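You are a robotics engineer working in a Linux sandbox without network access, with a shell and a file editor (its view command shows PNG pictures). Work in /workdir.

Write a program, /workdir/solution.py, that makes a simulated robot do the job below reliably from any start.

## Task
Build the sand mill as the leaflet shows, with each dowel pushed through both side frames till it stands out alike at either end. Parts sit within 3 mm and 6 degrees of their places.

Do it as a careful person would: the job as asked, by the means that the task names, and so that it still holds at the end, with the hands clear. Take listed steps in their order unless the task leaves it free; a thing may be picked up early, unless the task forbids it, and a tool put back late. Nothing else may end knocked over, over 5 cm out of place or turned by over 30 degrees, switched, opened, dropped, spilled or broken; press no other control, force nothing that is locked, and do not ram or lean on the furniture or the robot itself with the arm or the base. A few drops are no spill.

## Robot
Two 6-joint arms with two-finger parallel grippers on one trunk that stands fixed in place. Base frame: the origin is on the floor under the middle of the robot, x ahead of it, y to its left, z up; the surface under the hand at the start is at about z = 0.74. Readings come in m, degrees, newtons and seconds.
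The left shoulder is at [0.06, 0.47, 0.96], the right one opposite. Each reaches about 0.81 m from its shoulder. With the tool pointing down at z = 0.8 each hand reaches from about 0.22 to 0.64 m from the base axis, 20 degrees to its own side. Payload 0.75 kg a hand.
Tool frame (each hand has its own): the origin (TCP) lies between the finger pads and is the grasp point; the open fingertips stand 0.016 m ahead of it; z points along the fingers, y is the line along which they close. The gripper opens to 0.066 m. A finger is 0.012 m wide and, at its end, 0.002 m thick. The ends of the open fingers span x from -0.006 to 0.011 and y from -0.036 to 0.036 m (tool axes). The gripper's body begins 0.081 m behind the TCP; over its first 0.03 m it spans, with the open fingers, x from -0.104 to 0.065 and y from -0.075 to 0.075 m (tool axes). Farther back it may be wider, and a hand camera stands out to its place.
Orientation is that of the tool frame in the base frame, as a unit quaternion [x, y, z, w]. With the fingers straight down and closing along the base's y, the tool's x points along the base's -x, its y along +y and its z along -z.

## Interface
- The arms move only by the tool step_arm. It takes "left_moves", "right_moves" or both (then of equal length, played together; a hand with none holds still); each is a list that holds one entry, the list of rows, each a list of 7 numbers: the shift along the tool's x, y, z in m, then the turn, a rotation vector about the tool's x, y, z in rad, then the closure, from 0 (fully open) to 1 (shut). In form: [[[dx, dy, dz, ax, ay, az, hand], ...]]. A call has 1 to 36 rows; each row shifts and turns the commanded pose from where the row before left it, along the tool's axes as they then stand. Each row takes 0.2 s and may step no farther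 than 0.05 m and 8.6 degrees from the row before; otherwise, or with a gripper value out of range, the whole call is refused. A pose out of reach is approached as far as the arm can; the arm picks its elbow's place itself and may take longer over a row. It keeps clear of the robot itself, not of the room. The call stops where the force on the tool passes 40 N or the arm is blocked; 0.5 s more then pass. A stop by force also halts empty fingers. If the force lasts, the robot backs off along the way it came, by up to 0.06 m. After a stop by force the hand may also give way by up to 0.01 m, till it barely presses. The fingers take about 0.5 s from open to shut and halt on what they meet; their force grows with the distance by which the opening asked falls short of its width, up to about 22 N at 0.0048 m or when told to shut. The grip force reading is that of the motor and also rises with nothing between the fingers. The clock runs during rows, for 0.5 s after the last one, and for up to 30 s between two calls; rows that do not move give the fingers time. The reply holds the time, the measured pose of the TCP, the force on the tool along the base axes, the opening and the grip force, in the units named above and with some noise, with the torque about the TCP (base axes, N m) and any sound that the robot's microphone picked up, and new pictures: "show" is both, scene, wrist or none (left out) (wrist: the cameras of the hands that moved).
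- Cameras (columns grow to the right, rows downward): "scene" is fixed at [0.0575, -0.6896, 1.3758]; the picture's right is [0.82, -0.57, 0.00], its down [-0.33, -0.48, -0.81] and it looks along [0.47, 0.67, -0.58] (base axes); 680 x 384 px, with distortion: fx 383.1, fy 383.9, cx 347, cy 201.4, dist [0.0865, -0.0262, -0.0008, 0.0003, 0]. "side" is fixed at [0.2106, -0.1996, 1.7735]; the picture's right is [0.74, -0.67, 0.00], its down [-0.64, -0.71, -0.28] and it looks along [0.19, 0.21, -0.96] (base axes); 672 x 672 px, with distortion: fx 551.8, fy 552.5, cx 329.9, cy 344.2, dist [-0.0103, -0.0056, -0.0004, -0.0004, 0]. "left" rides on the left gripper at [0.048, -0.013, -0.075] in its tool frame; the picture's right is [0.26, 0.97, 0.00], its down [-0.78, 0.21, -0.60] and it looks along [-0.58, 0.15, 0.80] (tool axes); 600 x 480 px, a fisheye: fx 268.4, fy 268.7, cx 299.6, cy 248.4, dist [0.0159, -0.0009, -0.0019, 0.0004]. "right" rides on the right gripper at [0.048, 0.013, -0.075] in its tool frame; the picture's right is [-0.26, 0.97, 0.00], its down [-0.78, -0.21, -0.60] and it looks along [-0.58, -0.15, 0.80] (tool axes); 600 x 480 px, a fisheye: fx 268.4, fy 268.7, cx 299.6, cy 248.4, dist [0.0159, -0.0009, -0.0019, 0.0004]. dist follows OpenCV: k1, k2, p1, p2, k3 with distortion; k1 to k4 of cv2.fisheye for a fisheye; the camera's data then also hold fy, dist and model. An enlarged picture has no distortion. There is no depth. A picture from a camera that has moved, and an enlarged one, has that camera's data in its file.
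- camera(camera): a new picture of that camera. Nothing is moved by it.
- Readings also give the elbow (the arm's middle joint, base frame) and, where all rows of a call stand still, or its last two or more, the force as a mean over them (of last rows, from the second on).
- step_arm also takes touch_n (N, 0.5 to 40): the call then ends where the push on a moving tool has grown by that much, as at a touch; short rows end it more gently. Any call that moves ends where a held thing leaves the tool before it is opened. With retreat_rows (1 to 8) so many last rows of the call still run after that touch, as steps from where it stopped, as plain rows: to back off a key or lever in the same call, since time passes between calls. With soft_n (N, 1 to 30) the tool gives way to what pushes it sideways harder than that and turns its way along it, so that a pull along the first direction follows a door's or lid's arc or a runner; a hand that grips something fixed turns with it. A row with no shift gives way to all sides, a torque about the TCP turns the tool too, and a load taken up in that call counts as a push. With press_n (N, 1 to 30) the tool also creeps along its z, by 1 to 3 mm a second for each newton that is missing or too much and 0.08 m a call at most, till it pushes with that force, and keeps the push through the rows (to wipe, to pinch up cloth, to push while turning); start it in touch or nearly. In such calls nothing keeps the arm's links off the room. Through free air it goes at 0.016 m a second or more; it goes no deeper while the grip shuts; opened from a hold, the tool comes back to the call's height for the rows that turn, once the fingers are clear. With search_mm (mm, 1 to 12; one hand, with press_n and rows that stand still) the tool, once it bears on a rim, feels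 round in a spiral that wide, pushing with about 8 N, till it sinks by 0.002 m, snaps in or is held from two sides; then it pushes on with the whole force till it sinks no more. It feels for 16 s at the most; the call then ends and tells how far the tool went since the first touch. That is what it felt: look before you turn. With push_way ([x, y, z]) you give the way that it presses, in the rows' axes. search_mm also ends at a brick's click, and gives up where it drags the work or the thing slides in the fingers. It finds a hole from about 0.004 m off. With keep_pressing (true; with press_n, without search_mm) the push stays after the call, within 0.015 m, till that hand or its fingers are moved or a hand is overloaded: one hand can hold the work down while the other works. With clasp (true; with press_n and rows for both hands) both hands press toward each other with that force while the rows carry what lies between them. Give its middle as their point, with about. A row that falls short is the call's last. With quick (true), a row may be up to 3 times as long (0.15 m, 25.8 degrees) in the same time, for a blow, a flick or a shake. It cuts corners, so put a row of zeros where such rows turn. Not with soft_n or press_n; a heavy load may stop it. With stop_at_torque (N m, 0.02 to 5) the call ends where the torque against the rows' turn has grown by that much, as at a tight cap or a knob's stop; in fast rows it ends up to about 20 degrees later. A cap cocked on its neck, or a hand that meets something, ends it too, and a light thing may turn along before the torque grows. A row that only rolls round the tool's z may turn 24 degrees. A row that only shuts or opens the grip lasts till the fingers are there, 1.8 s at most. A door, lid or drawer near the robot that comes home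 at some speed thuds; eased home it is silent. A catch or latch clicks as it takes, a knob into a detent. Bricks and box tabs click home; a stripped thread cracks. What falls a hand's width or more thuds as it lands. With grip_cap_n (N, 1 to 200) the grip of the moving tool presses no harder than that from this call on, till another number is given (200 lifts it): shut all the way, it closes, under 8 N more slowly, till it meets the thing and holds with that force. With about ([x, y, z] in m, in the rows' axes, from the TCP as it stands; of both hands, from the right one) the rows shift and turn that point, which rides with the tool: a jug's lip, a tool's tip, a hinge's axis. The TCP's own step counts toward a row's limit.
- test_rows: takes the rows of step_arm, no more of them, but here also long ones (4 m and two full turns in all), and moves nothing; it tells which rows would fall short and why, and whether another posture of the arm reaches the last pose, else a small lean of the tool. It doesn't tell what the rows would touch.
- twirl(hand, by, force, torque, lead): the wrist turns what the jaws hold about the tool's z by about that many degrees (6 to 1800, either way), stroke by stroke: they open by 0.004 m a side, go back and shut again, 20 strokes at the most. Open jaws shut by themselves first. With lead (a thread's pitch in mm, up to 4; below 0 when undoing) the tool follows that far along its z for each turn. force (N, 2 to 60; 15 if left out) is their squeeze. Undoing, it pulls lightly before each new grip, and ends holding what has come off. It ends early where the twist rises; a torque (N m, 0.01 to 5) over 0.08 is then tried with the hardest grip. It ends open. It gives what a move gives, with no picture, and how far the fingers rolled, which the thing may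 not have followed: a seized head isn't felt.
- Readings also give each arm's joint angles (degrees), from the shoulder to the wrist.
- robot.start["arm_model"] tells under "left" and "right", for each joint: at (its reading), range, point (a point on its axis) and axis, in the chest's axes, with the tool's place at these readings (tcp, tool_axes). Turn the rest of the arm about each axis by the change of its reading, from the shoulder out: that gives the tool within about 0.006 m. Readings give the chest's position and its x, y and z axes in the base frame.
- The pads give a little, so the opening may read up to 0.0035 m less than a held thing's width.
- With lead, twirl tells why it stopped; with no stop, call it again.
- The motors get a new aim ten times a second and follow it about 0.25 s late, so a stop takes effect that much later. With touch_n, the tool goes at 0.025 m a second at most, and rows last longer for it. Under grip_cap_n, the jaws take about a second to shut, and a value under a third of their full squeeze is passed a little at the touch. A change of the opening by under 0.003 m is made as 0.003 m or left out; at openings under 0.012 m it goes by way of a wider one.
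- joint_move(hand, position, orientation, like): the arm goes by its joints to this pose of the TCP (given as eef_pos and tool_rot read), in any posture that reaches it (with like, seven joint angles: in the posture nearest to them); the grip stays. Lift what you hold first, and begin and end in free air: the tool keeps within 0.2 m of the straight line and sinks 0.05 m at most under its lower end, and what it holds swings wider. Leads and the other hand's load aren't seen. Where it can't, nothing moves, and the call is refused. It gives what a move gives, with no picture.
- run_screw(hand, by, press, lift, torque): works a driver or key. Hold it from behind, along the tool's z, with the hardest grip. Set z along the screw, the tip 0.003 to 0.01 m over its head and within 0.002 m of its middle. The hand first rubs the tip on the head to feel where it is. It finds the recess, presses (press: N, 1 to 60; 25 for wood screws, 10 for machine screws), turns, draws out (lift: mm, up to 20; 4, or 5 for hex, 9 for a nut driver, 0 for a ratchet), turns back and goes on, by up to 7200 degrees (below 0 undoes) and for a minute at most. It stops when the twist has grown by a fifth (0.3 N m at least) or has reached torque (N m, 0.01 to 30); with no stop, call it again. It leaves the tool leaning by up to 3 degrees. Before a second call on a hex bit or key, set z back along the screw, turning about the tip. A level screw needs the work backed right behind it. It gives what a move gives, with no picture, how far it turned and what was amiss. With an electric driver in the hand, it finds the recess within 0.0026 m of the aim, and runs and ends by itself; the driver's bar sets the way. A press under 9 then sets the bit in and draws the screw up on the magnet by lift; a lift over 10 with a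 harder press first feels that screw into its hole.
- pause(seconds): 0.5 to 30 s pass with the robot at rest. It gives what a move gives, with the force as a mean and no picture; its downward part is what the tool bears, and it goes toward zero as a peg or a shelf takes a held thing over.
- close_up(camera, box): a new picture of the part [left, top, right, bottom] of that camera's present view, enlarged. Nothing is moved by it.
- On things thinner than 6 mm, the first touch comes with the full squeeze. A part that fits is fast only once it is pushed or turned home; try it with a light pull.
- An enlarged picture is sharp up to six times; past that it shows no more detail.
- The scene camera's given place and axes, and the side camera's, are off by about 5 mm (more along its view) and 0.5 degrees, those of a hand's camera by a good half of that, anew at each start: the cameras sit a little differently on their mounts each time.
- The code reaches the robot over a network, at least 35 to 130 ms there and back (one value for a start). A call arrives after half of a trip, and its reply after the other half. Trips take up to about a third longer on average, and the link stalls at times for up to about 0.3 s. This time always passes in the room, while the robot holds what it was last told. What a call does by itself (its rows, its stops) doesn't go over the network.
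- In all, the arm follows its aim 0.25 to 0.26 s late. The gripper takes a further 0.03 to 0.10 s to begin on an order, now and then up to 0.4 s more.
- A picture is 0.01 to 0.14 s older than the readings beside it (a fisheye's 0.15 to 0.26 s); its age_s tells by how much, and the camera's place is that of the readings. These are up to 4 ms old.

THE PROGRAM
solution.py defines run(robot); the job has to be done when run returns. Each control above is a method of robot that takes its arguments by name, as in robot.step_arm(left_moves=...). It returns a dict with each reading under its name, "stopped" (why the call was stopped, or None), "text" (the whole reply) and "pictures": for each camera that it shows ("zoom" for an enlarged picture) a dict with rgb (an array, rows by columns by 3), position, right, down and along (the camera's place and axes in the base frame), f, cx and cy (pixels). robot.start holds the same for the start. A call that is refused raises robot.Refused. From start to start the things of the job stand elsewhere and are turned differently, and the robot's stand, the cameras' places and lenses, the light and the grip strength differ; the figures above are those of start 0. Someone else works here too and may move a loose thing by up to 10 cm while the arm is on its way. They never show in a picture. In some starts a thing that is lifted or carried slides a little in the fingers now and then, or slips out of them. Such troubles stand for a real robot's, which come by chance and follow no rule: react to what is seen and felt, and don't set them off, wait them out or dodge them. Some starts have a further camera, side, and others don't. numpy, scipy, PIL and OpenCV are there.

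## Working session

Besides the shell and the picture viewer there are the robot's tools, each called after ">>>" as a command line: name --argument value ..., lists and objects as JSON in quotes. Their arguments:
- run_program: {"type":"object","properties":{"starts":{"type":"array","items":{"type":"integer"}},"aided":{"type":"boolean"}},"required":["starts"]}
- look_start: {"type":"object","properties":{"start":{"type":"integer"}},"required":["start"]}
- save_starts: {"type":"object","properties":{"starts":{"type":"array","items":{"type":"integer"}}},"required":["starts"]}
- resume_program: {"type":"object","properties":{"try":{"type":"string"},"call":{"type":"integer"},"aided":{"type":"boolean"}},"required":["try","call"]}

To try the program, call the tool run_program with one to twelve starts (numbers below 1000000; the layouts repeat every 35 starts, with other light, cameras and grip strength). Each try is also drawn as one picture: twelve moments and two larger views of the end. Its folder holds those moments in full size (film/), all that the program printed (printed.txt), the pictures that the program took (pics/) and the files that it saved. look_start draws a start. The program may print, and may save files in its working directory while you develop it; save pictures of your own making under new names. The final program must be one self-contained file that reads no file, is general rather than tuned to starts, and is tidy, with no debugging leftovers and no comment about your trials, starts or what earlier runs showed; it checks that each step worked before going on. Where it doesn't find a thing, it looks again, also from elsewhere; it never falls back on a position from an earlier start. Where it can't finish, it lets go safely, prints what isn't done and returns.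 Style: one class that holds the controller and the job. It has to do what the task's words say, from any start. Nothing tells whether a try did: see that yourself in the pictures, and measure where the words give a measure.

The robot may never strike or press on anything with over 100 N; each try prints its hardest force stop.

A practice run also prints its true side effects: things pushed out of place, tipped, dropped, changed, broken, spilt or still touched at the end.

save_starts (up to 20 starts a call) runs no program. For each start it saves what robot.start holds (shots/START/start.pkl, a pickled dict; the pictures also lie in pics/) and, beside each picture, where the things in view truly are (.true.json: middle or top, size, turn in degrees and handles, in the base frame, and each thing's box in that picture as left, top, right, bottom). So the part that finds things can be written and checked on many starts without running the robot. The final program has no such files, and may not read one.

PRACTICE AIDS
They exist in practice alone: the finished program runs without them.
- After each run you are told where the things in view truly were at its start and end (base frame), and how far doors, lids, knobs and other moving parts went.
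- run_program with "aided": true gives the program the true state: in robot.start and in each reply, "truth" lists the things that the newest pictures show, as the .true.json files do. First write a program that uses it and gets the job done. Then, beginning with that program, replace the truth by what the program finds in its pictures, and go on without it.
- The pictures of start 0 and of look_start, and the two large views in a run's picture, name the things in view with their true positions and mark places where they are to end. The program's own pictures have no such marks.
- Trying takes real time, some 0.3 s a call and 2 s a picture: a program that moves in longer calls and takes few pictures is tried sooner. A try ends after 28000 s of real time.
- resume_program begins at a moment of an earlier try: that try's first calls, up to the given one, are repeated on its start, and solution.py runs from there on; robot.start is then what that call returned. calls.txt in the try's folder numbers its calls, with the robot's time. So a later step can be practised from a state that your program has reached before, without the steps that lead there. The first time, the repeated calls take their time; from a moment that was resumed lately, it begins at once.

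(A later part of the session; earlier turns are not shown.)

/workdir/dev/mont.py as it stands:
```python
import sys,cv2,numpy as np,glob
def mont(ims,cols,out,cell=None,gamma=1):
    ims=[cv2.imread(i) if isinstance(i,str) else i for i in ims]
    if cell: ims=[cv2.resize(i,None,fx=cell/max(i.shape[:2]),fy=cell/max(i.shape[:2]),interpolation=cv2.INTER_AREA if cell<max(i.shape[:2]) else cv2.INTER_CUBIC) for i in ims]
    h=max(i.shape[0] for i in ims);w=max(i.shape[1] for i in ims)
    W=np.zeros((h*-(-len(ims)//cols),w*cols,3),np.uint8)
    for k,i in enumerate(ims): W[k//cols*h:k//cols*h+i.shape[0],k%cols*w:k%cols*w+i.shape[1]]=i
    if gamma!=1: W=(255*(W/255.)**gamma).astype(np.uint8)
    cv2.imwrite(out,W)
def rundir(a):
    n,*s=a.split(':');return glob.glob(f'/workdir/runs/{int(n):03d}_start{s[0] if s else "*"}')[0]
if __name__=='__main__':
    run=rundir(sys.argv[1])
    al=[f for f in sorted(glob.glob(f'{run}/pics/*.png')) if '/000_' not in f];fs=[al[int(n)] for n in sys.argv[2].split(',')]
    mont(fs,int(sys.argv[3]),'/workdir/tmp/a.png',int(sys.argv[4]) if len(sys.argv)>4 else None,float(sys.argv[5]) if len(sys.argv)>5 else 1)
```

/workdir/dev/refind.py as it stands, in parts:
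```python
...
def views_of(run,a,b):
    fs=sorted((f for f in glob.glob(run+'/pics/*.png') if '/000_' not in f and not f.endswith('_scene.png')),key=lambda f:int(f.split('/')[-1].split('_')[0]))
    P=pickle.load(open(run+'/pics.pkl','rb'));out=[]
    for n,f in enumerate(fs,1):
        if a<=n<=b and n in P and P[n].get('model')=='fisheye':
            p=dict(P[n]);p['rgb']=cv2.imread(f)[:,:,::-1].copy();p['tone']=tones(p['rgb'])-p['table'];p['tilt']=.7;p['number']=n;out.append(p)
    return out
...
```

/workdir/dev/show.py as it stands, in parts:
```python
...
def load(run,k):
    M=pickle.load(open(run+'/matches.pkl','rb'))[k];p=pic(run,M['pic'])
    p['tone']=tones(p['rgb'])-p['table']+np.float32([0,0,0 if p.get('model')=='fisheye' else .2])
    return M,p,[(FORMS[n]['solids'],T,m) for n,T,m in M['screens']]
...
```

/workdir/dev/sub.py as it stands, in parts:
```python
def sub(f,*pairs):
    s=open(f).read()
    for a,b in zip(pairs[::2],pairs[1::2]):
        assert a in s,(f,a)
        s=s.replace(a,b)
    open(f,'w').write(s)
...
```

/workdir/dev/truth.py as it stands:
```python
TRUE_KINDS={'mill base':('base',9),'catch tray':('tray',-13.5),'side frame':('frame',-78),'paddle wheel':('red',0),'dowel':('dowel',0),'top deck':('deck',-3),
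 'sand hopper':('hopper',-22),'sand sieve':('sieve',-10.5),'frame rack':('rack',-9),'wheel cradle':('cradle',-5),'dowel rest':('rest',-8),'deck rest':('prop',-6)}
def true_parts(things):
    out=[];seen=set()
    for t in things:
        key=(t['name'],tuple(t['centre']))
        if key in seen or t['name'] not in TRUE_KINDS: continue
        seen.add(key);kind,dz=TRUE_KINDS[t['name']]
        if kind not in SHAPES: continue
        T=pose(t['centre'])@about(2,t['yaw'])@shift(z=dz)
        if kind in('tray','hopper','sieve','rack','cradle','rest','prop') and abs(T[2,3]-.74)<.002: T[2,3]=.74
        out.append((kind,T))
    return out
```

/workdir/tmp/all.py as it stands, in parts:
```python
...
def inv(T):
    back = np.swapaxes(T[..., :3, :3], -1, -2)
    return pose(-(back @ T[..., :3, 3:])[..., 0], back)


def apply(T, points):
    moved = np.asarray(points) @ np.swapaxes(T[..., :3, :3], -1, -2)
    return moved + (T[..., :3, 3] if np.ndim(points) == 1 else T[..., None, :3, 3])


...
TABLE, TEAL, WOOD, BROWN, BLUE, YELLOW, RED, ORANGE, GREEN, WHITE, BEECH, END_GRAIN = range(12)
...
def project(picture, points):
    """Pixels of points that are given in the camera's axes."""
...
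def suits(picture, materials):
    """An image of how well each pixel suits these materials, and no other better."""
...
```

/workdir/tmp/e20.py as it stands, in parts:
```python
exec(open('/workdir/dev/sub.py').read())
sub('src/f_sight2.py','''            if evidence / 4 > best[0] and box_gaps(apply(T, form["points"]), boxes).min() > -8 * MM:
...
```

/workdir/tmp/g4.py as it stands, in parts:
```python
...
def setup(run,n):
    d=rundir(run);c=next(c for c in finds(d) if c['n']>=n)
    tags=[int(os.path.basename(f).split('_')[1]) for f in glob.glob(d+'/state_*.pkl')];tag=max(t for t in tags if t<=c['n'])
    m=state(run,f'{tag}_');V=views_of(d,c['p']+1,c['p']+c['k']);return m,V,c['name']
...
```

```bash
cd /workdir && sed -n 140,280p src/c_vision.py; grep -n "rest\b\|\"rest\"\|cradle\|\"rack\"\|\"prop\"\|\"dowel\"" src/b_shapes.py; export OMP_NUM_THREADS=1 OPENBLAS_NUM_THREADS=1; python3 tmp/g4.py 074:1029 330 "[0.332,-0.263,0.764]"
```

```text
                  - faces[:, ::-1, :3])
    reach = np.einsum("ijk,ik->ij", inward, across) * faces[..., 3]
    width = np.abs(reach) * facing * picture["f"] / np.linalg.norm(sight, axis=1)[:, None]
    points = apply(T, edges[:, :3])
    smooth = facing.all(1) & (np.einsum("ij,ij->i", faces[:, 0, :3], faces[:, 1, :3]) > 0.6) & form["turned"]
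    keep = np.flatnonzero((width.max(1) > 2) & ~smooth & in_view(picture, points))
    keep = keep[~hidden(points[keep], [(form["solids"], T, -0.3 * MM), *bodies])]
    if len(keep) < 16:
        return None
    keep = keep[np.linspace(0, len(keep) - 1, min(most, len(keep))).astype(int)]
    edges, faces, points, width = edges[keep], faces[keep], points[keep], width[keep]
    index, first = np.arange(len(keep)), width.argmax(1)
    pixel = project(picture, points)
    rate = np.stack([project(picture, points + 1e-5 * axis) - pixel for axis in T[:3, :3].T], -1) / 1e-5
    along = unit(np.einsum("ijk,ik->ij", rate, edges[:, 3:6]))
    normal = np.c_[along[:, 1], -along[:, 0]]
    push = np.einsum("ij,ijk->ik", normal, rate)
    away = -np.sign(np.einsum("ij,ij->i", push, inward[keep, first]))[:, None]
    push, other = push * away, width[index, 1 - first]
    return {"point": edges[:, :3], "pixel": pixel, "normal": normal * away,
            "rate": np.c_[push, np.cross(edges[:, :3], push)],
            "inner": faces[index, first, 4].astype(int),
            "outer": np.where(other > 3, faces[index, 1 - first, 4], -1).astype(int),
            "weight": np.where((other > 0.5) & (other < 2.5), 0.4, 1.0)}


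def edge_scores(picture, seen, reach):
    """Across each edge sample, pixel by pixel: how much it looks like that edge, and the exact offset."""
    normal = seen["normal"]
    steps = np.arange(-reach - 3, reach + 4)[None, :, None]
    line = seen["pixel"][:, None] + steps * normal[:, None]
    tone = sum(cv2.remap(picture["tone"], (line + k * (normal[:, ::-1] * [1, -1])[:, None]).astype(np.float32),
                         None, cv2.INTER_LINEAR, borderMode=cv2.BORDER_REPLICATE) for k in (-1.5, 0, 1.5)) / 3
    level = np.exp(tone @ np.float32([[0.7, -0.3, -0.3], [-0.2, -0.2, 0.8], [1, 1, 1]]))
    change = np.linalg.norm(level[:, 2:] - level[:, :-2], axis=2)
    before, here, after = change[:, 1:-3], change[:, 2:-2], change[:, 3:-1]
    peak = (here >= before) & (here > after)
    offset = np.arange(-reach, reach + 1) + peak * (after - before) / np.maximum(2 * (2 * here - before - after), 1e-6)
    row, at = np.nonzero(peak & (here > 0.02))
    inner = likeness((tone[row, at + 1] + tone[row, at]) / 2, seen["inner"][row])
    outside = (tone[row, at + 5] + tone[row, at + 6]) / 2
    outer = np.where(seen["outer"][row] >= 0, likeness(outside, seen["outer"][row]), 0.6)
    contrast = (here[row, at] / np.linalg.norm(level[row, at + 3], axis=1)) ** 2
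    score = np.zeros(here.shape, np.float32)
    score[row, at] = contrast / (contrast + 0.06 ** 2) * np.minimum(2 * inner, 1) * np.minimum(0.15 + 1.7 * outer, 1)
    return score, offset


def soften(score, width):
    """Lets each peak reach sideways, falling off over about that many pixels."""
    soft = score.copy()
    for k in range(1, min(int(2 * width) + 1, score.shape[1])):
        fall = np.float32(np.exp(-0.5 * (k / width) ** 2))
        np.maximum(soft[:, k:], score[:, :-k] * fall, out=soft[:, k:])
        np.maximum(soft[:, :-k], score[:, k:] * fall, out=soft[:, :-k])
    return soft


def best_step(seen, score, root, dice):
    """The small motion, drawn from the spread root @ root.T, that lays most samples on edges."""
    reach = score.shape[1] // 2
    rate = (seen["rate"] @ root).astype(np.float32)
    rows = np.arange(len(rate)) * score.shape[1]
    leverage = np.einsum("ij,ji->i", rate, np.linalg.solve(rate.T @ rate + 30 * np.eye(6), rate.T))
    weight = np.minimum(1 + leverage / leverage.mean(), 8)
    mean, scatter = np.zeros(6), 1.3 * np.eye(6)
    for count in (900, 400, 300, 300):
        tries = mean + dice.standard_normal((count, 6)) @ scatter.T
        tries[0] = mean
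        width = np.clip(0.2 * np.linalg.norm(rate @ scatter, axis=1).mean(), 1.0, 6.0)
        at = np.clip(np.rint(tries.astype(np.float32) @ rate.T) + reach, 0, 2 * reach).astype(np.int32)
        merit = soften(score, width).ravel()[at + rows] @ (weight / weight.sum()) - 0.002 * (tries ** 2).sum(1)
        elite = tries[np.argsort(-merit)[:16]]
        mean = elite[0]
        scatter = np.linalg.cholesky(0.5 * np.cov(elite.T) + 0.04 * scatter @ scatter.T)
    return root @ mean


def fit(picture, form, T, doubt, bodies=(), seed=0, rounds=3):
    """Lays a part onto a picture, from a guess T (camera's axes) with covariance doubt (part's axes).

    Gives the pose, its squared distance from the guess in deviations, the share of edge samples that were found
    (of all, and of those that fix the worst-found direction), their number and middle, and what they alone say
    about a small motion from that pose (information matrix and vector).
    Blur may shift all edges outward or inward alike; that shift is fitted too."""
    dice = np.random.default_rng(seed)
    guess, prior = T, np.linalg.inv(doubt)
    root = np.linalg.cholesky(doubt)
    for turn in range(rounds):
        seen = marks(picture, form, T, bodies, 250 if turn < rounds - 1 else 600)
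        if seen is None:
            return None
        sway = np.linalg.norm(seen["rate"] @ root, axis=1)
        reach = int(np.clip(3 * np.percentile(sway, 80) + 3, 5, 110))
        score, offset = edge_scores(picture, seen, reach)
        step = best_step(seen, score, root, dice) if reach > 6 else np.zeros(6)
        rate, index, drift, bias = seen["rate"], np.arange(len(score)), log(inv(guess) @ T), 0.0
        for width in (2.5, 1.8, 1.3, 1.0, 0.8, 0.7):
            miss = offset - bias - (rate @ step)[:, None]
            pull = score * np.exp(-0.5 * np.minimum((miss / width) ** 2, 50))
            at = pull.argmax(1)
            weight = pull[index, at] * seen["weight"]
            weight = weight / (0.5 ** 2 * max(1, weight.sum() / 40))
            common = weight / (weight.sum() + 1 / 0.3 ** 2)
            weighted = (rate - common @ rate).T * weight
            matrix, vector = weighted @ rate, weighted @ offset[index, at]
            step = np.linalg.solve(matrix + prior, vector - prior @ drift)
            bias = common @ (offset[index, at] - rate @ step)
        T = T @ exp(step)
        root = np.linalg.cholesky(np.linalg.inv(prior + matrix * 0.003 * 20 ** turn))
    found = score[index, at] * (np.abs(offset[index, at] - bias - rate @ step) < 1.2)
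    drift = log(inv(guess) @ T)
    hoped, got = ((rate.T * w * seen["weight"]) @ rate + np.linalg.inv(spread(0.7, 1.5)) for w in (1, found))
    return {"pose": T, "surprise": drift @ prior @ drift, "share": np.average(found, weights=seen["weight"]),
            "weakest": np.linalg.eigvals(np.linalg.solve(hoped, got)).real.min(), "count": len(found),
            "middle": seen["point"].mean(0), "matrix": matrix, "vector": vector - matrix @ step, "jolted": False}


def refit(picture, form, T, doubt, jolt, bodies):
    """Like fit; where the result is poor, it looks farther afield and takes what is clearly better."""
    def merit(found):
        return found["share"] + 0.5 * found["weakest"] - min(found["surprise"], 60) / 150

    near = fit(picture, form, T, doubt, bodies)
    if near is None or (near["share"] > 0.6 and near["weakest"] > 0.35 and near["surprise"] < 25):
        return near
    far = max(filter(None, (fit(picture, form, T, doubt + jolt, bodies, seed) for seed in range(3))), key=merit, default=near)
    margin = 0.06 + 1.2 / np.sqrt(min(near["count"], far["count"])) * (near["surprise"] < 25)
    return dict(far, jolted=True) if far["share"] > 0.5 and merit(far) > merit(near) + margin else near


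def table_tone(picture, tone, camera):
    """The commonest colour among the pixels that look onto the table, the dark gripper aside."""
    grid = np.stack(np.meshgrid(np.linspace(0.27, 0.65, 60), np.linspace(-0.5, 0.5, 120), TABLE_TOP), -1).reshape(-1, 3)
    points = apply(inv(camera), grid)
    column, row = project(picture, points[in_view(picture, points)]).T.astype(int)
    samples = tone[row, column]
    samples = samples[samples[:, 2] > np.percentile(samples[:, 2], 90) - 0.6]
    some = samples[::max(1, len(samples) // 200)]
    close = norm((samples - some[:, None]) / [0.04, 0.04, 0.15]) < 1
    return samples[close[close.sum(1).argmax()]].mean(0)
205:    """The dowels' rest: a board between two notched rails."""
219:          "dowel": dowel_shape(), "hopper": hopper_shape(), "sieve": sieve_shape(),
220:          "yellow": wheel_shape(YELLOW), "red": wheel_shape(RED), "rack": board_shape(196, 96, 18, 8, 18),
221:          "cradle": board_shape(160, 60, 4, 5, 10), "rest": rest_shape(), "leaflet": leaflet_shape(),
222:          "prop": shape([], [block(-60, 60, -25, 25, 0, 11)])}
```

View /workdir/tmp/a.png

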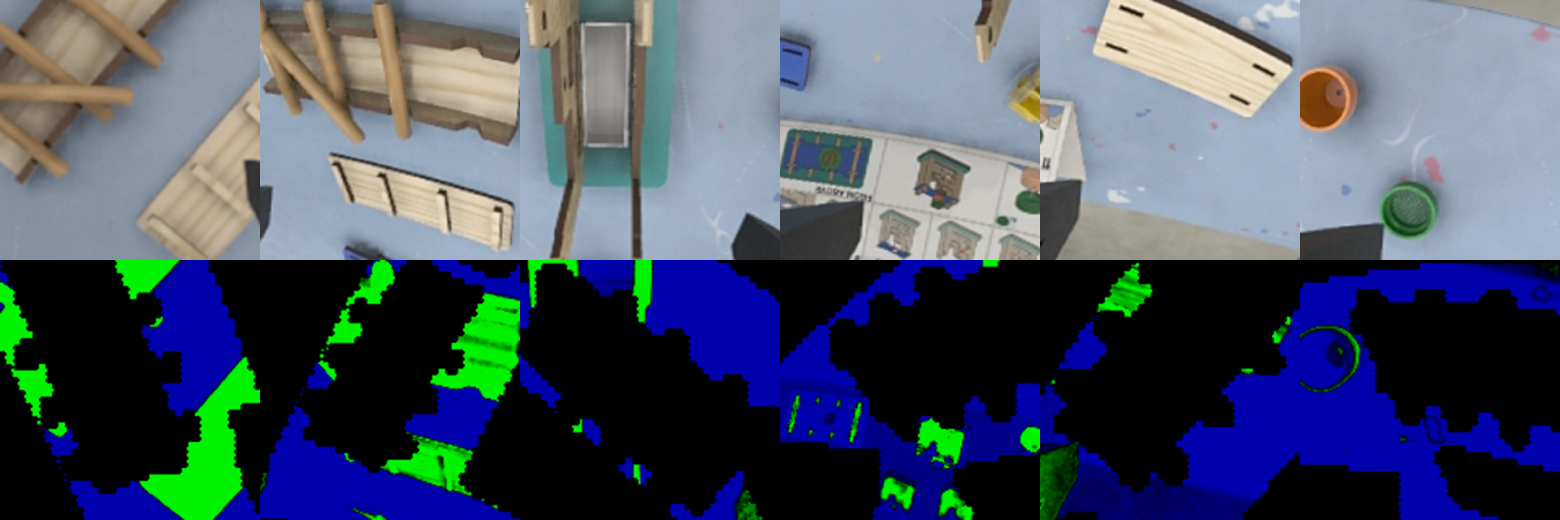

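```bash
cd /workdir && cat dev/x_all.py | head -80; ls runs/074_start1029/pics | sed -n 1,6p; ls runs/074_start1029/pics | grep png | grep -v "^000" | sort -n | sed -n 195,235p | tr '\n' ' '; sed -n 700,722p runs/074_start1029/log.txt | cut -c1-150
```

```text
exec(open('/workdir/dev/harness.py').read())
def dump():
    for n,v in(('matches',MATCHES),('pics',PICS),('servo',SERVO)): pickle.dump(v,open(n+'.pkl','wb'))
def checkpoint(name):
    f=getattr(SandMill,name)
    def g(self,*a,**k):
        try: return f(self,*a,**k)
        finally: save(self,f'{SPY.n}_{name}');dump()
    setattr(SandMill,name,g)
for _n in('survey','place_base','seat','axle','pin','recover'): checkpoint(_n)
def run(robot):
    m,tag=begin(robot)
    try:
        done=m.build();m.finish()
        print('DONE' if done else 'NOT DONE',list(m.fitted),'t',SPY.t,'calls',SPY.n,'cpu',time.process_time())
    except Exception as e:
        print('FAILED',repr(e));say(traceback.format_exc())
    dump()
000_left.json
000_left.png
000_right.json
000_right.png
000_scene.json
000_scene.png
[312 475s] pick left dowel 1 13
[312 475s] grip left dowel 1 13
[313 479s] go left True
[318 496s]   m269 p115 l dowel 1: True  sh 0.78/0.75 n 125 sur 2 [ 0.2 -0.6 -0.7  0.3 -0.   0.1]
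[319 496s]   m270 p116 lz dowel 1: True  sh 0.82/0.74 n 128 sur 8 [-0.7 -0.1  0.4 -0.2  0.   0.1]
[322 499s]   m271 p117 l dowel 1: True  sh 0.82/0.80 n 126 sur 1 [ 0.4  0.2 -0.  -0.   0.  -0.1]
[323 501s]   trim left [  0.1   0.2 -20.1  -0.    0.1  -0.2] -> [-0.1 -0.4 -0.7 -0.1  0.1 -0.2]
[324 502s]    -> left tcp [ 281.09 -158.68  765.42] open 8.7 F [-1.2, 1.7, 0.3] grip 31.2
[325 505s] check_hold left 2 3
[326 505s]   m272 p118 l dowel 1: True  sh 0.91/0.76 n 53 sur 0 [-0.5 -0.1  0.5 -0.1  0.   0.1]
[326 505s] hand_over left
[326 505s] go left
[326 505s] INJECT drop dowel 1 left [ 363. -214.  902.] near ['axle', 'take_up', 'hand_over']
[327 510s]   TEXT stopped: the held thing left the tool 
[327 510s] LANDED ([0.332, -0.263, 0.764], 4) ([0.324, -0.209, 0.755], 11) ([0.322, -0.253, 0.755], 8) ([0.321, -0.297, 0.755], 8) ([0.323, -0.23, 0.7
[327 510s] SAVED 327_axle
[327 510s] SETBACK ('the arm stopped: the held thing left the tool',) ['assemble', 'g', 'g', 'axle', 'g', 'take_up', 'g', 'fetch', 'g', 'hand_over', '
[327 510s] recover False
[328 512s] withdraw left
[330 514s] withdraw right
[330 514s] find dowel 1
[330 514s] watch right []
[332 519s]    creep left [-0.59 -0.04 -0.43]
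```

```bash
cd /workdir && ls runs/074_start1029/pics | grep png | sort -n | sed -n 115,140p | tr '\n' ' '; ls runs/074_start1029/pics | grep scene.png; cat dev/harness.py | head -70; python3 -c "
import pickle
P=pickle.load(open('runs/074_start1029/pics.pkl','rb'))
for k in range(116,128): print(k,P[k].get('hand'),P[k].get('model'),P[k].keys() if k==116 else '')"
```

```text
335_left.png 340_left.png 344_left.png 349_left.png 350_zoom.png 357_left.png 358_zoom.png 361_left.png 365_left.png 368_scene.png 375_right.png 377_right.png 379_right.png 382_left.png 385_right.png 387_left.png 390_left.png 392_left.png 394_left.png 397_left.png 400_right.png 402_right.png 404_right.png 406_right.png 408_left.png 410_left.png 000_scene.png
183_scene.png
198_scene.png
218_scene.png
269_scene.png
321_scene.png
368_scene.png
import pickle, os, sys, time, json, traceback
sys.path[:0]=['/workdir','/workdir/dev']
exec(open('/workdir/dev/truth.py').read())
np.set_printoptions(precision=2,suppress=True,linewidth=200)
def mmdeg(T): return np.round(log(T)/np.r_[[MM]*3,[DEG]*3],1)
class Spy:
    def __init__(s,r): s.r=r;s.start=r.start;s.Refused=r.Refused;s.n=0;s.pic=0;s.t=0;s.truth=[]
    known=[];over=False
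    def dog(s,truth):
        for x in truth:
            same=[y for y in s.known if y['name']==x['name']];d=[np.abs(np.subtract(x['centre'],y['centre'])).max() for y in same]
            if x['name'] in('leaflet',) or x['centre'][2]>0.95 or (d and min(d)<0.0025): continue
            if WATCH and d and min(d)<0.02: s.known.remove(same[int(np.argmin(d))]);say('  MOVED',x['name'],same[int(np.argmin(d))]['centre'],'->',x['centre'],x.get('tilt'))
            s.known.append(x)
    def __getattr__(s,k):
        f=getattr(s.r,k)
        def g(**a):
            if s.t>LIMIT and not s.over: s.over=True;raise Failure('dev time limit')
            s.n+=1;out=f(**a);s.t=out.get('t',s.t)
            if out.get('pictures'): s.pic+=1;s.truth=out.get('truth',[])
            if k=='step_arm' and WATCH: s.dog(s.r.camera(camera='scene').get('truth') or [])
            else: s.dog(out.get('truth') or [])
            if k in('step_arm','joint_move'):
                extra=[l for l in out['text'].split('\n') if not l.startswith(('t:','left_','right_','chest','truth','left joints','right joints')) and l.strip()]
                if extra or out['stopped']: say('  TEXT',out['stopped'],' | '.join(extra)[:300])
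            return out
        return g
LIMIT=3200
WATCH=os.path.exists('/workdir/tmp/watch')
LOG=open('log.txt','w');SPY=None;MATCHES=[]
def say(*a):
    print(f'[{SPY.n} {SPY.t:.0f}s]',*a,file=LOG,flush=True)
def wrap(name,after=None):
    f=getattr(SandMill,name)
    def g(self,*a,**k):
        say(name,*[x for x in a if isinstance(x,(str,int,np.integer,list))and len(str(x))<60]);t=time.process_time()
        out=f(self,*a,**k)
        if after: after(self,out,*a,**k)
        return out
    setattr(SandMill,name,g)
def state(self,out,hand,*a,**k):
    say('   ->',hand,'tcp',self.place(hand)[:3,3]/MM,'open %.1f'%self.opening[hand],'F',self.reply[hand+'_ft_force'],'grip',self.reply[hand+'_finger_force'])
for _n in('go','watch','pick','check_hold','let_go','hand_over','fetch','line_up','push_home','nudge','brace','settle','examine','move','seat','axle','pin','put_aside','survey','find','review','recover','withdraw','clear_site','place_base','finish','resume','pull_out','take_up','gauge','survey_anew','check_seat','lay_down','empty_hands','step_aside'): wrap(_n)
for _n in('grip','press'): wrap(_n,state)
_trim=SandMill.trim
def trim(self,hand,T,*a,**k):
    d=mmdeg(inv(T)@self.place(hand));_trim(self,hand,T,*a,**k);say('  trim',hand,d,'->',mmdeg(inv(T)@self.place(hand)))
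SandMill.trim=trim
_match=SandMill.match
def match(self,picture,name):
    cam=picture['hand']+' camera';guess=inv(self.place(cam))@self.place(name);doubt=self.doubt(name,cam)+MODEL_ERROR
    screens=self.screens(picture['hand'],self.place(cam),but=[name])
    jolt=self.jolt(name);out=_match(self,picture,name);f=self.last_fit
    MATCHES.append(dict(pic=picture['number'],name=name,kind=self.kind[name],guess=guess,doubt=doubt,jolt=jolt,out=out,pose=f and f['pose'],
        screens=[(next(k for k,v in FORMS.items() if v['solids'] is s),T,m) for s,T,m in screens]))
    say(f"  m{len(MATCHES)-1} p{picture['number']} {picture['hand'][0]}{'' if picture.get('model')=='fisheye' else 'z'} {name}: {out}",*([f"{'WIDE' if f.get('jolted') else ''} sh {f['share']:.2f}/{f['weakest']:.2f} n {f['count']} sur {f.get('surprise',0):.0f}",mmdeg(inv(guess)@f['pose'])] if f else []))
    return out
SandMill.match=match
PICS={}
_develop=SandMill.develop
def develop(self,hand,picture):
    out=_develop(self,hand,picture);out['number']=SPY.pic
    PICS[SPY.pic]={k:v for k,v in picture.items() if k!='rgb'}|{'table':self.table_tone[hand],'hand':hand,'eye':self.place(hand+' camera')}
    return out
SandMill.develop=develop
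FORMS=dict(SHAPES,f1=FINGERS[1],f2=FINGERS[-1],pl=PALMS['left'],pr=PALMS['right'],link=LINK)
SERVO=[]
_send=SandMill.send
def send(self,aims,**k):
    before=dict(self.q);_send(self,aims,**k)
116 left None dict_keys(['position', 'right', 'down', 'along', 'f', 'cx', 'cy', 'age_s', 'table', 'hand', 'eye'])
117 left fisheye 
118 left fisheye 
119 right fisheye 
120 right fisheye 
121 right fisheye 
122 left fisheye 
123 right fisheye 
124 left fisheye 
125 left fisheye 
126 left fisheye 
127 left fisheye 
```

```bash
cd /workdir && grep -n "000_" dev/refind.py; ls runs/074_start1029/pics | grep png | grep -v "^000\|scene" | sort -n | awk '{printf "%d:%s ",NR,$0}' | cut -c1-2600; python3 -c "
import pickle
P=pickle.load(open('runs/074_start1029/pics.pkl','rb'))
print(' '.join(f\"{k}:{P[k]['hand'][0] if P[k].get('model') else 'z'}\" for k in sorted(P)[:126]))"
```

```text
6:    fs=sorted((f for f in glob.glob(run+'/pics/*.png') if '/000_' not in f and not f.endswith('_scene.png')),key=lambda f:int(f.split('/')[-1].split('_')[0]))
1:006_left.png 2:008_left.png 3:011_left.png 4:013_left.png 5:017_right.png 6:020_right.png 7:023_right.png 8:025_right.png 9:029_left.png 10:030_zoom.png 11:034_left.png 12:041_left.png 13:044_left.png 14:050_left.png 15:051_zoom.png 16:055_left.png 17:056_zoom.png 18:059_left.png 19:064_left.png 20:067_left.png 21:073_left.png 22:074_zoom.png 23:078_right.png 24:079_zoom.png 25:082_right.png 26:087_right.png 27:089_right.png 28:095_right.png 29:096_zoom.png 30:102_left.png 31:106_right.png 32:109_left.png 33:113_left.png 34:117_left.png 35:120_left.png 36:125_left.png 37:129_left.png 38:130_zoom.png 39:133_left.png 40:138_left.png 41:141_left.png 42:147_right.png 43:148_zoom.png 44:150_right.png 45:151_left.png 46:153_right.png 47:154_left.png 48:156_right.png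 49:157_left.png 50:160_right.png 51:161_left.png 52:173_left.png 53:174_right.png 54:177_right.png 55:178_zoom.png 56:179_left.png 57:180_right.png 58:181_left.png 59:182_right.png 60:187_left.png 61:190_left.png 62:195_left.png 63:204_left.png 64:206_left.png 65:211_left.png 66:215_right.png 67:216_left.png 68:217_right.png 69:221_left.png 70:224_left.png 71:228_left.png 72:231_left.png 73:235_left.png 74:237_right.png 75:238_zoom.png 76:240_right.png 77:241_left.png 78:256_left.png 79:257_right.png 80:263_right.png 81:264_zoom.png 82:265_left.png 83:266_right.png 84:267_left.png 85:268_right.png 86:273_left.png 87:276_left.png 88:280_left.png 89:285_left.png 90:287_right.png 91:288_zoom.png 92:290_right.png 93:291_left.png 94:306_left.png 95:307_right.png 96:315_right.png 97:316_zoom.png 98:317_left.png 99:318_right.png 100:319_left.png 101:320_right.png 102:324_left.png 103:327_right.png 104:331_left.png 105:332_zoom.png 106:335_left.png 107:340_left.png 108:344_left.png 109:349_left.png 110:350_zoom.png 111:357_left.png 112:358_zoom.png 113:361_left.png 114:365_left.png 115:375_right.png 116:377_right.png 117:379_right.png 118:382_left.png 119:385_right.png 120:387_left.png 121:390_left.png 122:392_left.png 123:394_left.png 124:397_left.png 125:400_right.png 126:402_right.png 127:404_right.png 128:406_right.png 129:408_left.png 130:410_left.png 131:413_left.png 132:415_left.png 133:417_right.png 134:419_right.png 135:421_right.png 136:423_right.png 137:426_left.png 138:429_left.png 139:431_left.png 140:433_left.png 141:435_right.png 142:437_right.png 143:439_right.png 144:441_right.png 
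1:l 2:l 3:l 4:l 5:r 6:r 7:r 8:r 9:l 10:z 11:l 12:l 13:l 14:l 15:z 16:l 17:z 18:l 19:l 20:l 21:l 22:z 23:r 24:z 25:r 26:r 27:r 28:r 29:z 30:l 31:r 32:l 33:l 34:l 35:l 36:l 37:l 38:z 39:l 40:l 41:l 42:r 43:z 44:r 45:l 46:r 47:l 48:r 49:l 50:r 51:l 52:l 53:r 54:r 55:z 56:l 57:r 58:l 59:r 61:l 62:l 63:l 64:l 65:l 66:l 67:r 68:l 69:r 71:l 72:l 73:l 74:l 75:l 76:r 77:z 78:r 79:l 80:l 81:r 82:r 83:z 84:l 85:r 86:l 87:r 89:l 90:l 91:l 92:l 93:r 94:z 95:r 96:l 97:l 98:r 99:r 100:z 101:l 102:r 103:l 104:r 106:l 107:r 108:l 109:z 110:l 111:l 112:l 113:l 114:z 115:l 116:z 117:l 118:l 119:r 120:r 121:r 122:l 123:r 124:l 125:l 126:l 127:l 128:l 129:r 130:r
```

```bash
cd /workdir && python3 - <<'E'
exec(open('/workdir/dev/sub.py').read())
sub('dev/refind.py',"for n,f in enumerate(fs,1):","for n,f in zip(sorted(k for k in P if k),fs):")
E
export OMP_NUM_THREADS=1 OPENBLAS_NUM_THREADS=1; python3 tmp/g4.py 074:1029 330 "[0.332,-0.263,0.764]"; sed -n 165,222p src/b_shapes.py; grep -n "def obstacles" -A22 src/g_plan.py; grep -n "def things" -A12 src/g_plan.py; grep -n "def best_grasp" -A32 src/g_plan.py
```

```text
    profile = [(0, -48), (3.4, -48), (5, -45.4), (5, 45.4), (3.4, 48), (0, 48)]
    materials = [END_GRAIN, END_GRAIN, BEECH, END_GRAIN, END_GRAIN]
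    return turned_shape(profile, (1, 2, 3, 4), materials, [turned(*profile[1:5], sides=8)], UPRIGHT)


def hopper_shape():
    profile = [(0, 0), (16, 0), (17, 2), (17, 12), (20, 12), (27, 28), (27, 44), (24, 44), (24, 28)]
    return turned_shape(profile, (1, 6, 7), ORANGE, [turned(*profile[1:4]), turned(*profile[4:7], sides=16)])


def sieve_shape():
    profile = [(0, 0), (22.1, 0), (23.7, 2.5), (23.7, 7), (27, 7), (27, 21), (24, 21), (24, 9)]
    return turned_shape(profile, (1, 4, 5, 6), GREEN, [turned(*profile[1:4]), turned(*profile[4:6], sides=16)])


def wheel_shape(colour):
    """Eight paddles on a hub. The clear discs beside them hardly show in a picture."""
    rows, hub = [], turned((10, -20), (10, 20), sides=8)
    solids = [hub]
    for k in range(8):
        out, across = spin(2, 45 * k * DEG)[:, :2].T
        for s in (1, -1):
            flank, tip = (across * s, 15, colour), (out, 2, colour)
            inner, outer = 13 * out + 1.1 * s * across, 27.7 * out + 1.1 * s * across
            rows.append(straight_edge(outer - 17 * Z, outer + 17 * Z, flank, tip, 4))
            rows += [straight_edge(inner + 17 * e * Z, outer + 17 * e * Z, flank, (e * Z, 2, colour), 4) for e in (1, -1)]
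        solids.append(block(0, 27.7, -1.1, 1.1, -17, 17) @ spin(2, 45 * k * DEG).T)
    profile = [(5.5, -18), (7, -20), (10, -20), (10, 20), (7, 20), (5.5, 18)]
    wheel = turned_shape(profile, (1, 2, 3, 4), colour, solids, UPRIGHT, rows, [hub, turned((28, -19), (28, 19))])
    return dict(wheel, pane=np.array([17, 2, 28]) * MM)


def board_shape(length, width, thick, radius, height):
    rim = outline(-length / 2, length / 2, -width / 2, width / 2, radius)
    rows = cut_edges(rim, [(thick, 1), (0, -1)], thick, WOOD, BROWN, gap=6)
    return shape(rows, [block(1 - length / 2, length / 2 - 1, 1 - width / 2, width / 2 - 1, 0, thick)],
                 bulk=[block(-length / 2, length / 2, -width / 2, width / 2, 0, height)])


def rest_shape():
    """The dowels' rest: a board between two notched rails."""
    rails = [(-90, 90, 25, 31), (-90, 90, -31, -25)]
    return shape([], [block(-88, 88, -25, 25, 0, 4)] + [block(*rail, 0, 9) for rail in rails],
                 bulk=[block(-88, 88, -25, 25, 0, 4)] + [block(*rail, 0, 16) for rail in rails])


def leaflet_shape():
    rows = cut_edges(outline(0, 350, -206.5, 206.5), [(0, 1)], 1, WHITE, WHITE, width=20, gap=12)
    return shape(rows, [block(0, 350, -206, 206, -30, 0)], stand=about(1, -43))


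WHEELS = ("yellow", "red")
HOLES = {"low axle": (24, 54), "high axle": (-26, 94), "low pin": (74, 151.8), "high pin": (-74, 151.8)}
SHAPES = {"base": base_shape(), "tray": tray_shape(), "frame": frame_shape(), "deck": deck_shape(),
          "dowel": dowel_shape(), "hopper": hopper_shape(), "sieve": sieve_shape(),
          "yellow": wheel_shape(YELLOW), "red": wheel_shape(RED), "rack": board_shape(196, 96, 18, 8, 18),
          "cradle": board_shape(160, 60, 4, 5, 10), "rest": rest_shape(), "leaflet": leaflet_shape(),
          "prop": shape([], [block(-60, 60, -25, 25, 0, 11)])}
21:    def obstacles(self, hand=None, but=(), more=()):
22-        return boxes_of([*self.surroundings(hand, but), *more])
23-
24-    def gaps(self, hand, q, boxes, opening=None):
25-        """For each posture, how near the arm comes to the boxes: as it is now, or empty and opened so far."""
26-        balls, load = hand_balls(hand, self.opening[hand] if opening is None else opening), self.held(hand)
27-        if load and opening is None:
28-            points = apply(self.local[load], SHAPES[self.kind[load]]["points"])
29-            balls = np.vstack([balls, np.c_[points, np.zeros(len(points))]])
30-        _, elbow, wrist, T = chain(q + self.offsets[hand])
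31-        forearm = elbow[..., None, :] + np.linspace(0, 0.85, 6)[:, None] * (wrist - elbow)[..., None, :]
32-        points = apply(self.place(hand + " stand"), np.concatenate([apply(T, balls[:, :3]), forearm], -2))
33-        return (box_gaps(points, boxes) - np.r_[balls[:, 3], [0.04] * 6]).min(-1)
34-
35-    def leeway(self, hand, q, opening):
36-        """For each posture, how much nearer to its body the robot would let the hand come. It goes by its own readings."""
37-        balls = hand_balls(hand, opening)
38-        points = apply(forward(q), balls[:, :3]) + self.shoulder[hand]
39-        return (box_gaps(points, boxes_of([(BODY, np.eye(4))])) - balls[:, 3]).min(-1) - 9 * MM
40-
41-    def load_risk(self, hand, q):
42-        """What it would cost if a load slipped in these postures: from high up, by the table's edge, or onto the mill."""
43-        name = self.held(hand)
4:    def things(self, but=()):
5-        """The shapes of all that stands on the table."""
6-        return [(SHAPES[kind], self.place(name)) for name, kind in self.kind.items()
7-                if name not in but and self.parent[name] not in HANDS]
8-
9-    def other_arm(self, hand, but=()):
10-        """The shapes of the other arm and its load."""
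11-        load = self.held(OTHER[hand])
12-        return self.arm_shapes(OTHER[hand]) + ([] if load in (None, *but) else [(SHAPES[self.kind[load]], self.place(load))])
13-
14-    def surroundings(self, hand=None, but=()):
15-        """The shapes of the furniture and the things, and, for a hand, of the other arm and its load.
16-        While something is still to be found, the table is taken to be filled up to its height."""
165:    def best_grasp(self, name, value, hands):
166-        """The cost, the hand, the hold and the tool's pose (in the part's axes), and how far that is askew."""
167-        kind = self.kind[name]
168-        holds, boxes = HOLDS[kind], self.obstacles()
169-        best = (np.inf, None, None, None, None)
170-        for skew in range(0, 37, 6):
171-            if best[0] < skew ** 2 / 12 + min((value[hand].min() for hand in hands), default=0):
172-                break
173-            reaches = holds["width"] / 2 * np.sin(skew * DEG) < 16.5 - holds["pad"][:, 2] / MM
174-            penalty = np.where(reaches, skew ** 2 / 12, np.inf)
175-            askew = pose(holds["pad"]) @ about(0, sorted({skew, -skew}))[:, None] @ pose(-holds["pad"])
176-            grasps = (symmetries(kind)[:, None] @ holds["tool"])[:, None] @ askew
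177-            for hand in hands:
178-                cost = self.efforts(hand, self.place(name) @ grasps, holds["width"], value[hand] + penalty, boxes, LIFT * Z)
179-                i, k, j = np.unravel_index(cost.argmin(), cost.shape)
180-                if cost[i, k, j] < best[0]:
181-                    best = (cost[i, k, j], hand, j, grasps[i, k, j], askew[k, j])
182-        return best
```

View /workdir/tmp/a.png

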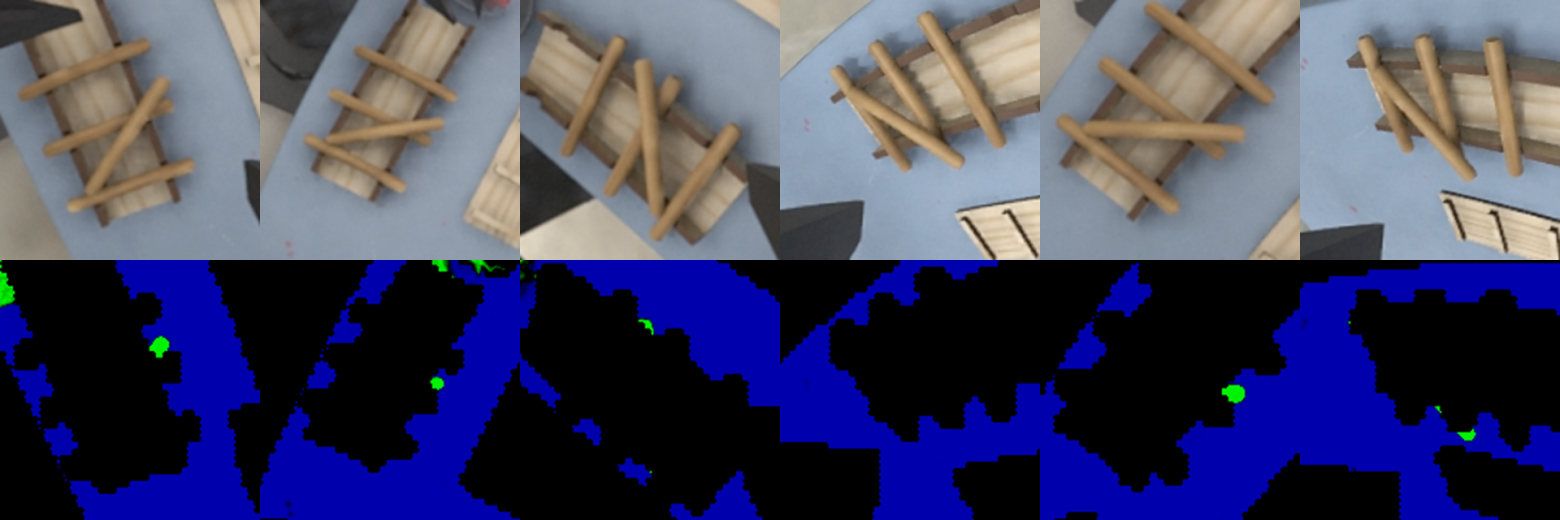

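```bash
cd /workdir && cat > tmp/g5.py <<'E'
exec(open('/workdir/tmp/g4.py').read().split('if __name__==\'__main__\':\n    m,V')[0])
rows=[]
for run,n,focus in(('074:1029',330,[0.332,-0.263,0.764]),('074:1023',int(sys.argv[1]),[0.344,-0.258,0.761])):
    m,V,name=setup(run,n);print(name,len(V));focus=np.array(focus);ims=[];cs=[]
    for v in V:
        c=project(v,apply(inv(v['eye']),focus));x,y=np.clip(c-80,0,[440,320]).astype(int);crop=lambda im:cv2.resize(im[y:y+160,x:x+160],None,fx=2,fy=2,interpolation=cv2.INTER_CUBIC)
        ims.append(crop(v['rgb'][:,:,::-1].copy()));c=suits(v,[BEECH])-.4;cs.append(crop(np.uint8(np.stack([(-c).clip(0)*400,c.clip(0)*400,0*c],-1))))
    rows+=(ims*6)[:6]+(cs*6)[:6]
mont(rows,6,'/workdir/tmp/a.png',260,.8)
E
grep -n "INJECT\|LANDED\|find \|FOUND dowel\|SETBACK\|survey_anew" runs/074_start1023/log.txt | cut -c1-190 | grep -i "dowel\|LANDED"; echo; grep -n "INJECT\|LANDED\|find \|FOUND dowel\|SETBACK\|survey_anew" runs/074_start1028/log.txt | cut -c1-190| grep -i "dowel\|LANDED"
```

```text
197:[20 32s] FOUND dowel 1 [ 355.  -361.4  755.1   -0.4   -0.5   97.7] 5.9
205:[20 32s] FOUND dowel 2 [ 348.9 -318.3  755.2   -0.5   -0.5   97.7] 5.6
213:[20 32s] FOUND dowel 3 [ 342.8 -274.3  755.2   -0.5   -0.6   96.9] 7.2
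221:[20 32s] FOUND dowel 4 [ 336.9 -231.9  754.9   -0.1   -0.1   97.7] 4.6
289:[32 84s] LANDED ([0.528, -0.335, 0.768], 0) ([0.515, -0.236, 0.76], 90) ([0.452, -0.271, 0.745], 0)
703:[260 475s] INJECT drop dowel 4 right [ 400.  -85. 1003.] near ['axle', 'take_up', 'hand_over']
705:[261 479s] LANDED ([0.385, -0.151, 0.745], 136) ([0.345, -0.273, 0.755], 8) ([0.352, -0.317, 0.755], 8) ([0.348, -0.294, 0.748], 0)
711:[264 482s] find dowel 4
733:[269 490s] FOUND dowel 4 [ 383.5 -151.2  743.5    0.     0.   -84.7] 7.0
1301:[521 871s] INJECT drop dowel 3 right [ 386. -190.  872.] near ['axle', 'take_up', 'hand_over']
1303:[522 875s] LANDED ([0.411, -0.057, 0.812], 57) ([0.344, -0.258, 0.761], 11) ([0.352, -0.317, 0.755], 8) ([0.358, -0.36, 0.755], 8) ([0.348, -0.294, 0.748], 0)
1309:[525 879s] find dowel 3
1375:[541 913s] survey_anew dowel
1423:[560 957s] FOUND dowel 1 [ 359.2 -361.2  752.5    0.6   -0.    98.5] 4.8
1431:[560 957s] FOUND dowel 2 [ 352.1 -316.8  753.5    0.5   -3.3   97.6] 5.7
1439:[560 957s] FOUND dowel 3 [ 360.9 -268.5  779.1   17.6  -10.3   92.5] 1.9
1498:[578 1002s] SETBACK ("the dowel 3 isn't where it was", 'dowel 3') ['assemble', 'g', 'g', 'axle', 'g', 'take_up', 'g', 'fetch', 'g', 'pick', 'g', 'grip'] 
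1502:[579 1004s] find dowel 3
1577:[595 1039s] survey_anew dowel
1625:[618 1086s] FOUND dowel 1 [ 365.6 -260.   770.3   -0.6    2.   -87. ] 2.8
1633:[618 1086s] FOUND dowel 2 [ 352.1 -313.2  757.7   10.8    9.   -82.6] 5.6
1641:[618 1086s] FOUND dowel 3 [ 358.9 -357.3  749.7    9.8    8.7  -81.7] 4.9
2213:[867 1420s] INJECT drop dowel 2 right [ 425. -334.  936.] near ['pin', 'hand_over']
2215:[868 1424s] LANDED ([0.344, -0.259, 0.761], 11) ([0.399, -0.31, 0.753], 124) ([0.348, -0.295, 0.748], 0)
2221:[871 1428s] find dowel 2
2243:[876 1436s] FOUND dowel 2 [ 398.8 -312.   753.5   -3.6    3.3  -86.3] 6.3
2684:[1040 1669s] SETBACK ('the fingers missed the dowel 1', 'dowel 1') ['assemble', 'g', 'g', 'pin', 'g', 'fetch', 'g', 'pick', 'g', 'grip'] 
2688:[1044 1676s] find dowel 1
2710:[1049 1686s] FOUND dowel 1 [ 344.1 -260.1  759.7    1.1   -1.   -90.2] 6.1
3210:[1244 1943s] LANDED ([0.753, 0.208, 0.763], 68)

190:[20 34s] FOUND dowel 1 [ 364.2 -184.4  755.1   -0.2   -0.2   93.5] 7.5
198:[20 34s] FOUND dowel 2 [ 361.2 -140.3  755.1   -0.2   -0.2   93.5] 6.4
206:[20 34s] FOUND dowel 3 [358.6 -96.1 755.2  -0.4  -0.4  93.5] 7.5
214:[20 34s] FOUND dowel 4 [355.5 -51.7 755.6  -0.4  -0.5  93.3] 7.3
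444:[143 263s] LANDED ([0.54, 0.397, 0.836], 0)
751:[321 584s] INJECT drop dowel 4 right [453. -92. 859.] near ['axle', 'take_up']
753:[322 588s] LANDED ([0.42, -0.095, 0.747], 70) ([0.361, -0.092, 0.755], 8) ([0.364, -0.136, 0.755], 8) ([0.366, -0.18, 0.755], 8) ([0.362, -0.113, 0.748], 0)
759:[325 592s] find dowel 4
775:[330 604s] FOUND dowel 4 [416.6 -94.  750.3  -2.1  -0.7  34.2] 7.6
1241:[527 917s] LANDED ([0.396, 0.093, 0.811], 91) ([0.427, -0.157, 0.765], 96) ([0.476, -0.167, 0.745], 0)
1398:[620 1106s] INJECT drop dowel 3 left [ 391. -163.  917.] near ['axle', 'take_up', 'hand_over']
1400:[621 1111s] LANDED ([0.435, -0.118, 0.745], 110) ([0.355, -0.137, 0.755], 11) ([0.36, -0.18, 0.755], 16) ([0.361, -0.114, 0.748], 0)
1406:[624 1115s] find dowel 3
1426:[631 1130s] FOUND dowel 3 [ 429.9 -120.8  744.7    1.4   -0.2   -3.5] 6.0
2400:[1030 1693s] INJECT drop dowel 1 left [ 381. -194.  881.] near ['pin', 'hand_over']
2402:[1031 1699s] LANDED ([0.361, -0.114, 0.748], 0)
2408:[1036 1706s] find dowel 1
2484:[1054 1747s] survey_anew dowel
2605:[1088 1828s] FOUND dowel 1 [333.4 -74.7 754.9  -7.6  -0.2   2.9] 1.9
2662:[1106 1869s] SETBACK ("the dowel 1 isn't where it was", 'dowel 1') ['assemble', 'g', 'g', 'pin', 'g', 'fetch', 'g', 'pick', 'g', 'grip'] 
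2666:[1107 1871s] find dowel 1
2740:[1124 1908s] survey_anew dowel
2806:[1145 1957s] FOUND dowel 1 [ 385.7 -158.5  754.8    8.5    0.5    6.5] 2.5
2880:[1178 2020s] SETBACK ("the dowel 1 isn't where it was", 'dowel 1') ['assemble', 'g', 'g', 'pin', 'g', 'fetch', 'g', 'hand_over', 'g', 'grip'] 
2898:[1191 2048s] find dowel 1
2973:[1207 2088s] survey_anew dowel
3035:[1225 2133s] FOUND dowel 1 [330.3 314.4 744.8  -1.3   1.  -60.6] 2.4
3097:[1246 2171s] SETBACK ("the dowel 1 isn't where it was", 'dowel 1') ['assemble', 'g', 'g', 'pin', 'g', 'fetch', 'g', 'pick', 'g', 'grip'] 
3101:[1247 2173s] find dowel 1
3175:[1261 2203s] survey_anew dowel
3237:[1279 2247s] FOUND dowel 1 [355.9 329.  777.9  -2.6   0.5 -21.2] 2.3
3298:[1298 2282s] SETBACK ("the dowel 1 isn't where it was", 'dowel 1') ['assemble', 'g', 'g', 'pin', 'g', 'fetch', 'g', 'pick', 'g', 'grip'] 
3302:[1299 2284s] find dowel 1
3377:[1315 2319s] survey_anew dowel
3440:[1334 2364s] FOUND dowel 1 [362.7 326.9 743.5   0.   -0.  -20.6] 1.5
3499:[1352 2395s] SETBACK ("the dowel 1 isn't where it was", 'dowel 1') ['assemble', 'g', 'g', 'pin', 'g', 'fetch', 'g', 'pick', 'g', 'grip'] 
3503:[1353 2397s] find dowel 1
3577:[1368 2428s] survey_anew dowel
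3638:[1387 2473s] FOUND dowel 1 [358.9 327.8 745.8   2.8  -0.3 -14.6] 2.0
3697:[1405 2509s] SETBACK ("the dowel 1 isn't where it was", 'dowel 1') ['assemble', 'g', 'g', 'pin', 'g', 'fetch', 'g', 'pick', 'g', 'grip'] 
3701:[1406 2511s] find dowel 1
3745:[1416 2532s] FOUND dowel 1 [383.5 385.  762.4   7.3  -1.4 -18.7] 3.3
3803:[1434 2570s] SETBACK ("the dowel 1 isn't where it was", 'dowel 1') ['assemble', 'g', 'g', 'pin', 'g', 'fetch', 'g', 'pick', 'g', 'grip'] 
```

```bash
cd /workdir && export OMP_NUM_THREADS=1 OPENBLAS_NUM_THREADS=1; python3 tmp/g5.py 525
```

```text
dowel 1 6
dowel 3 6
```

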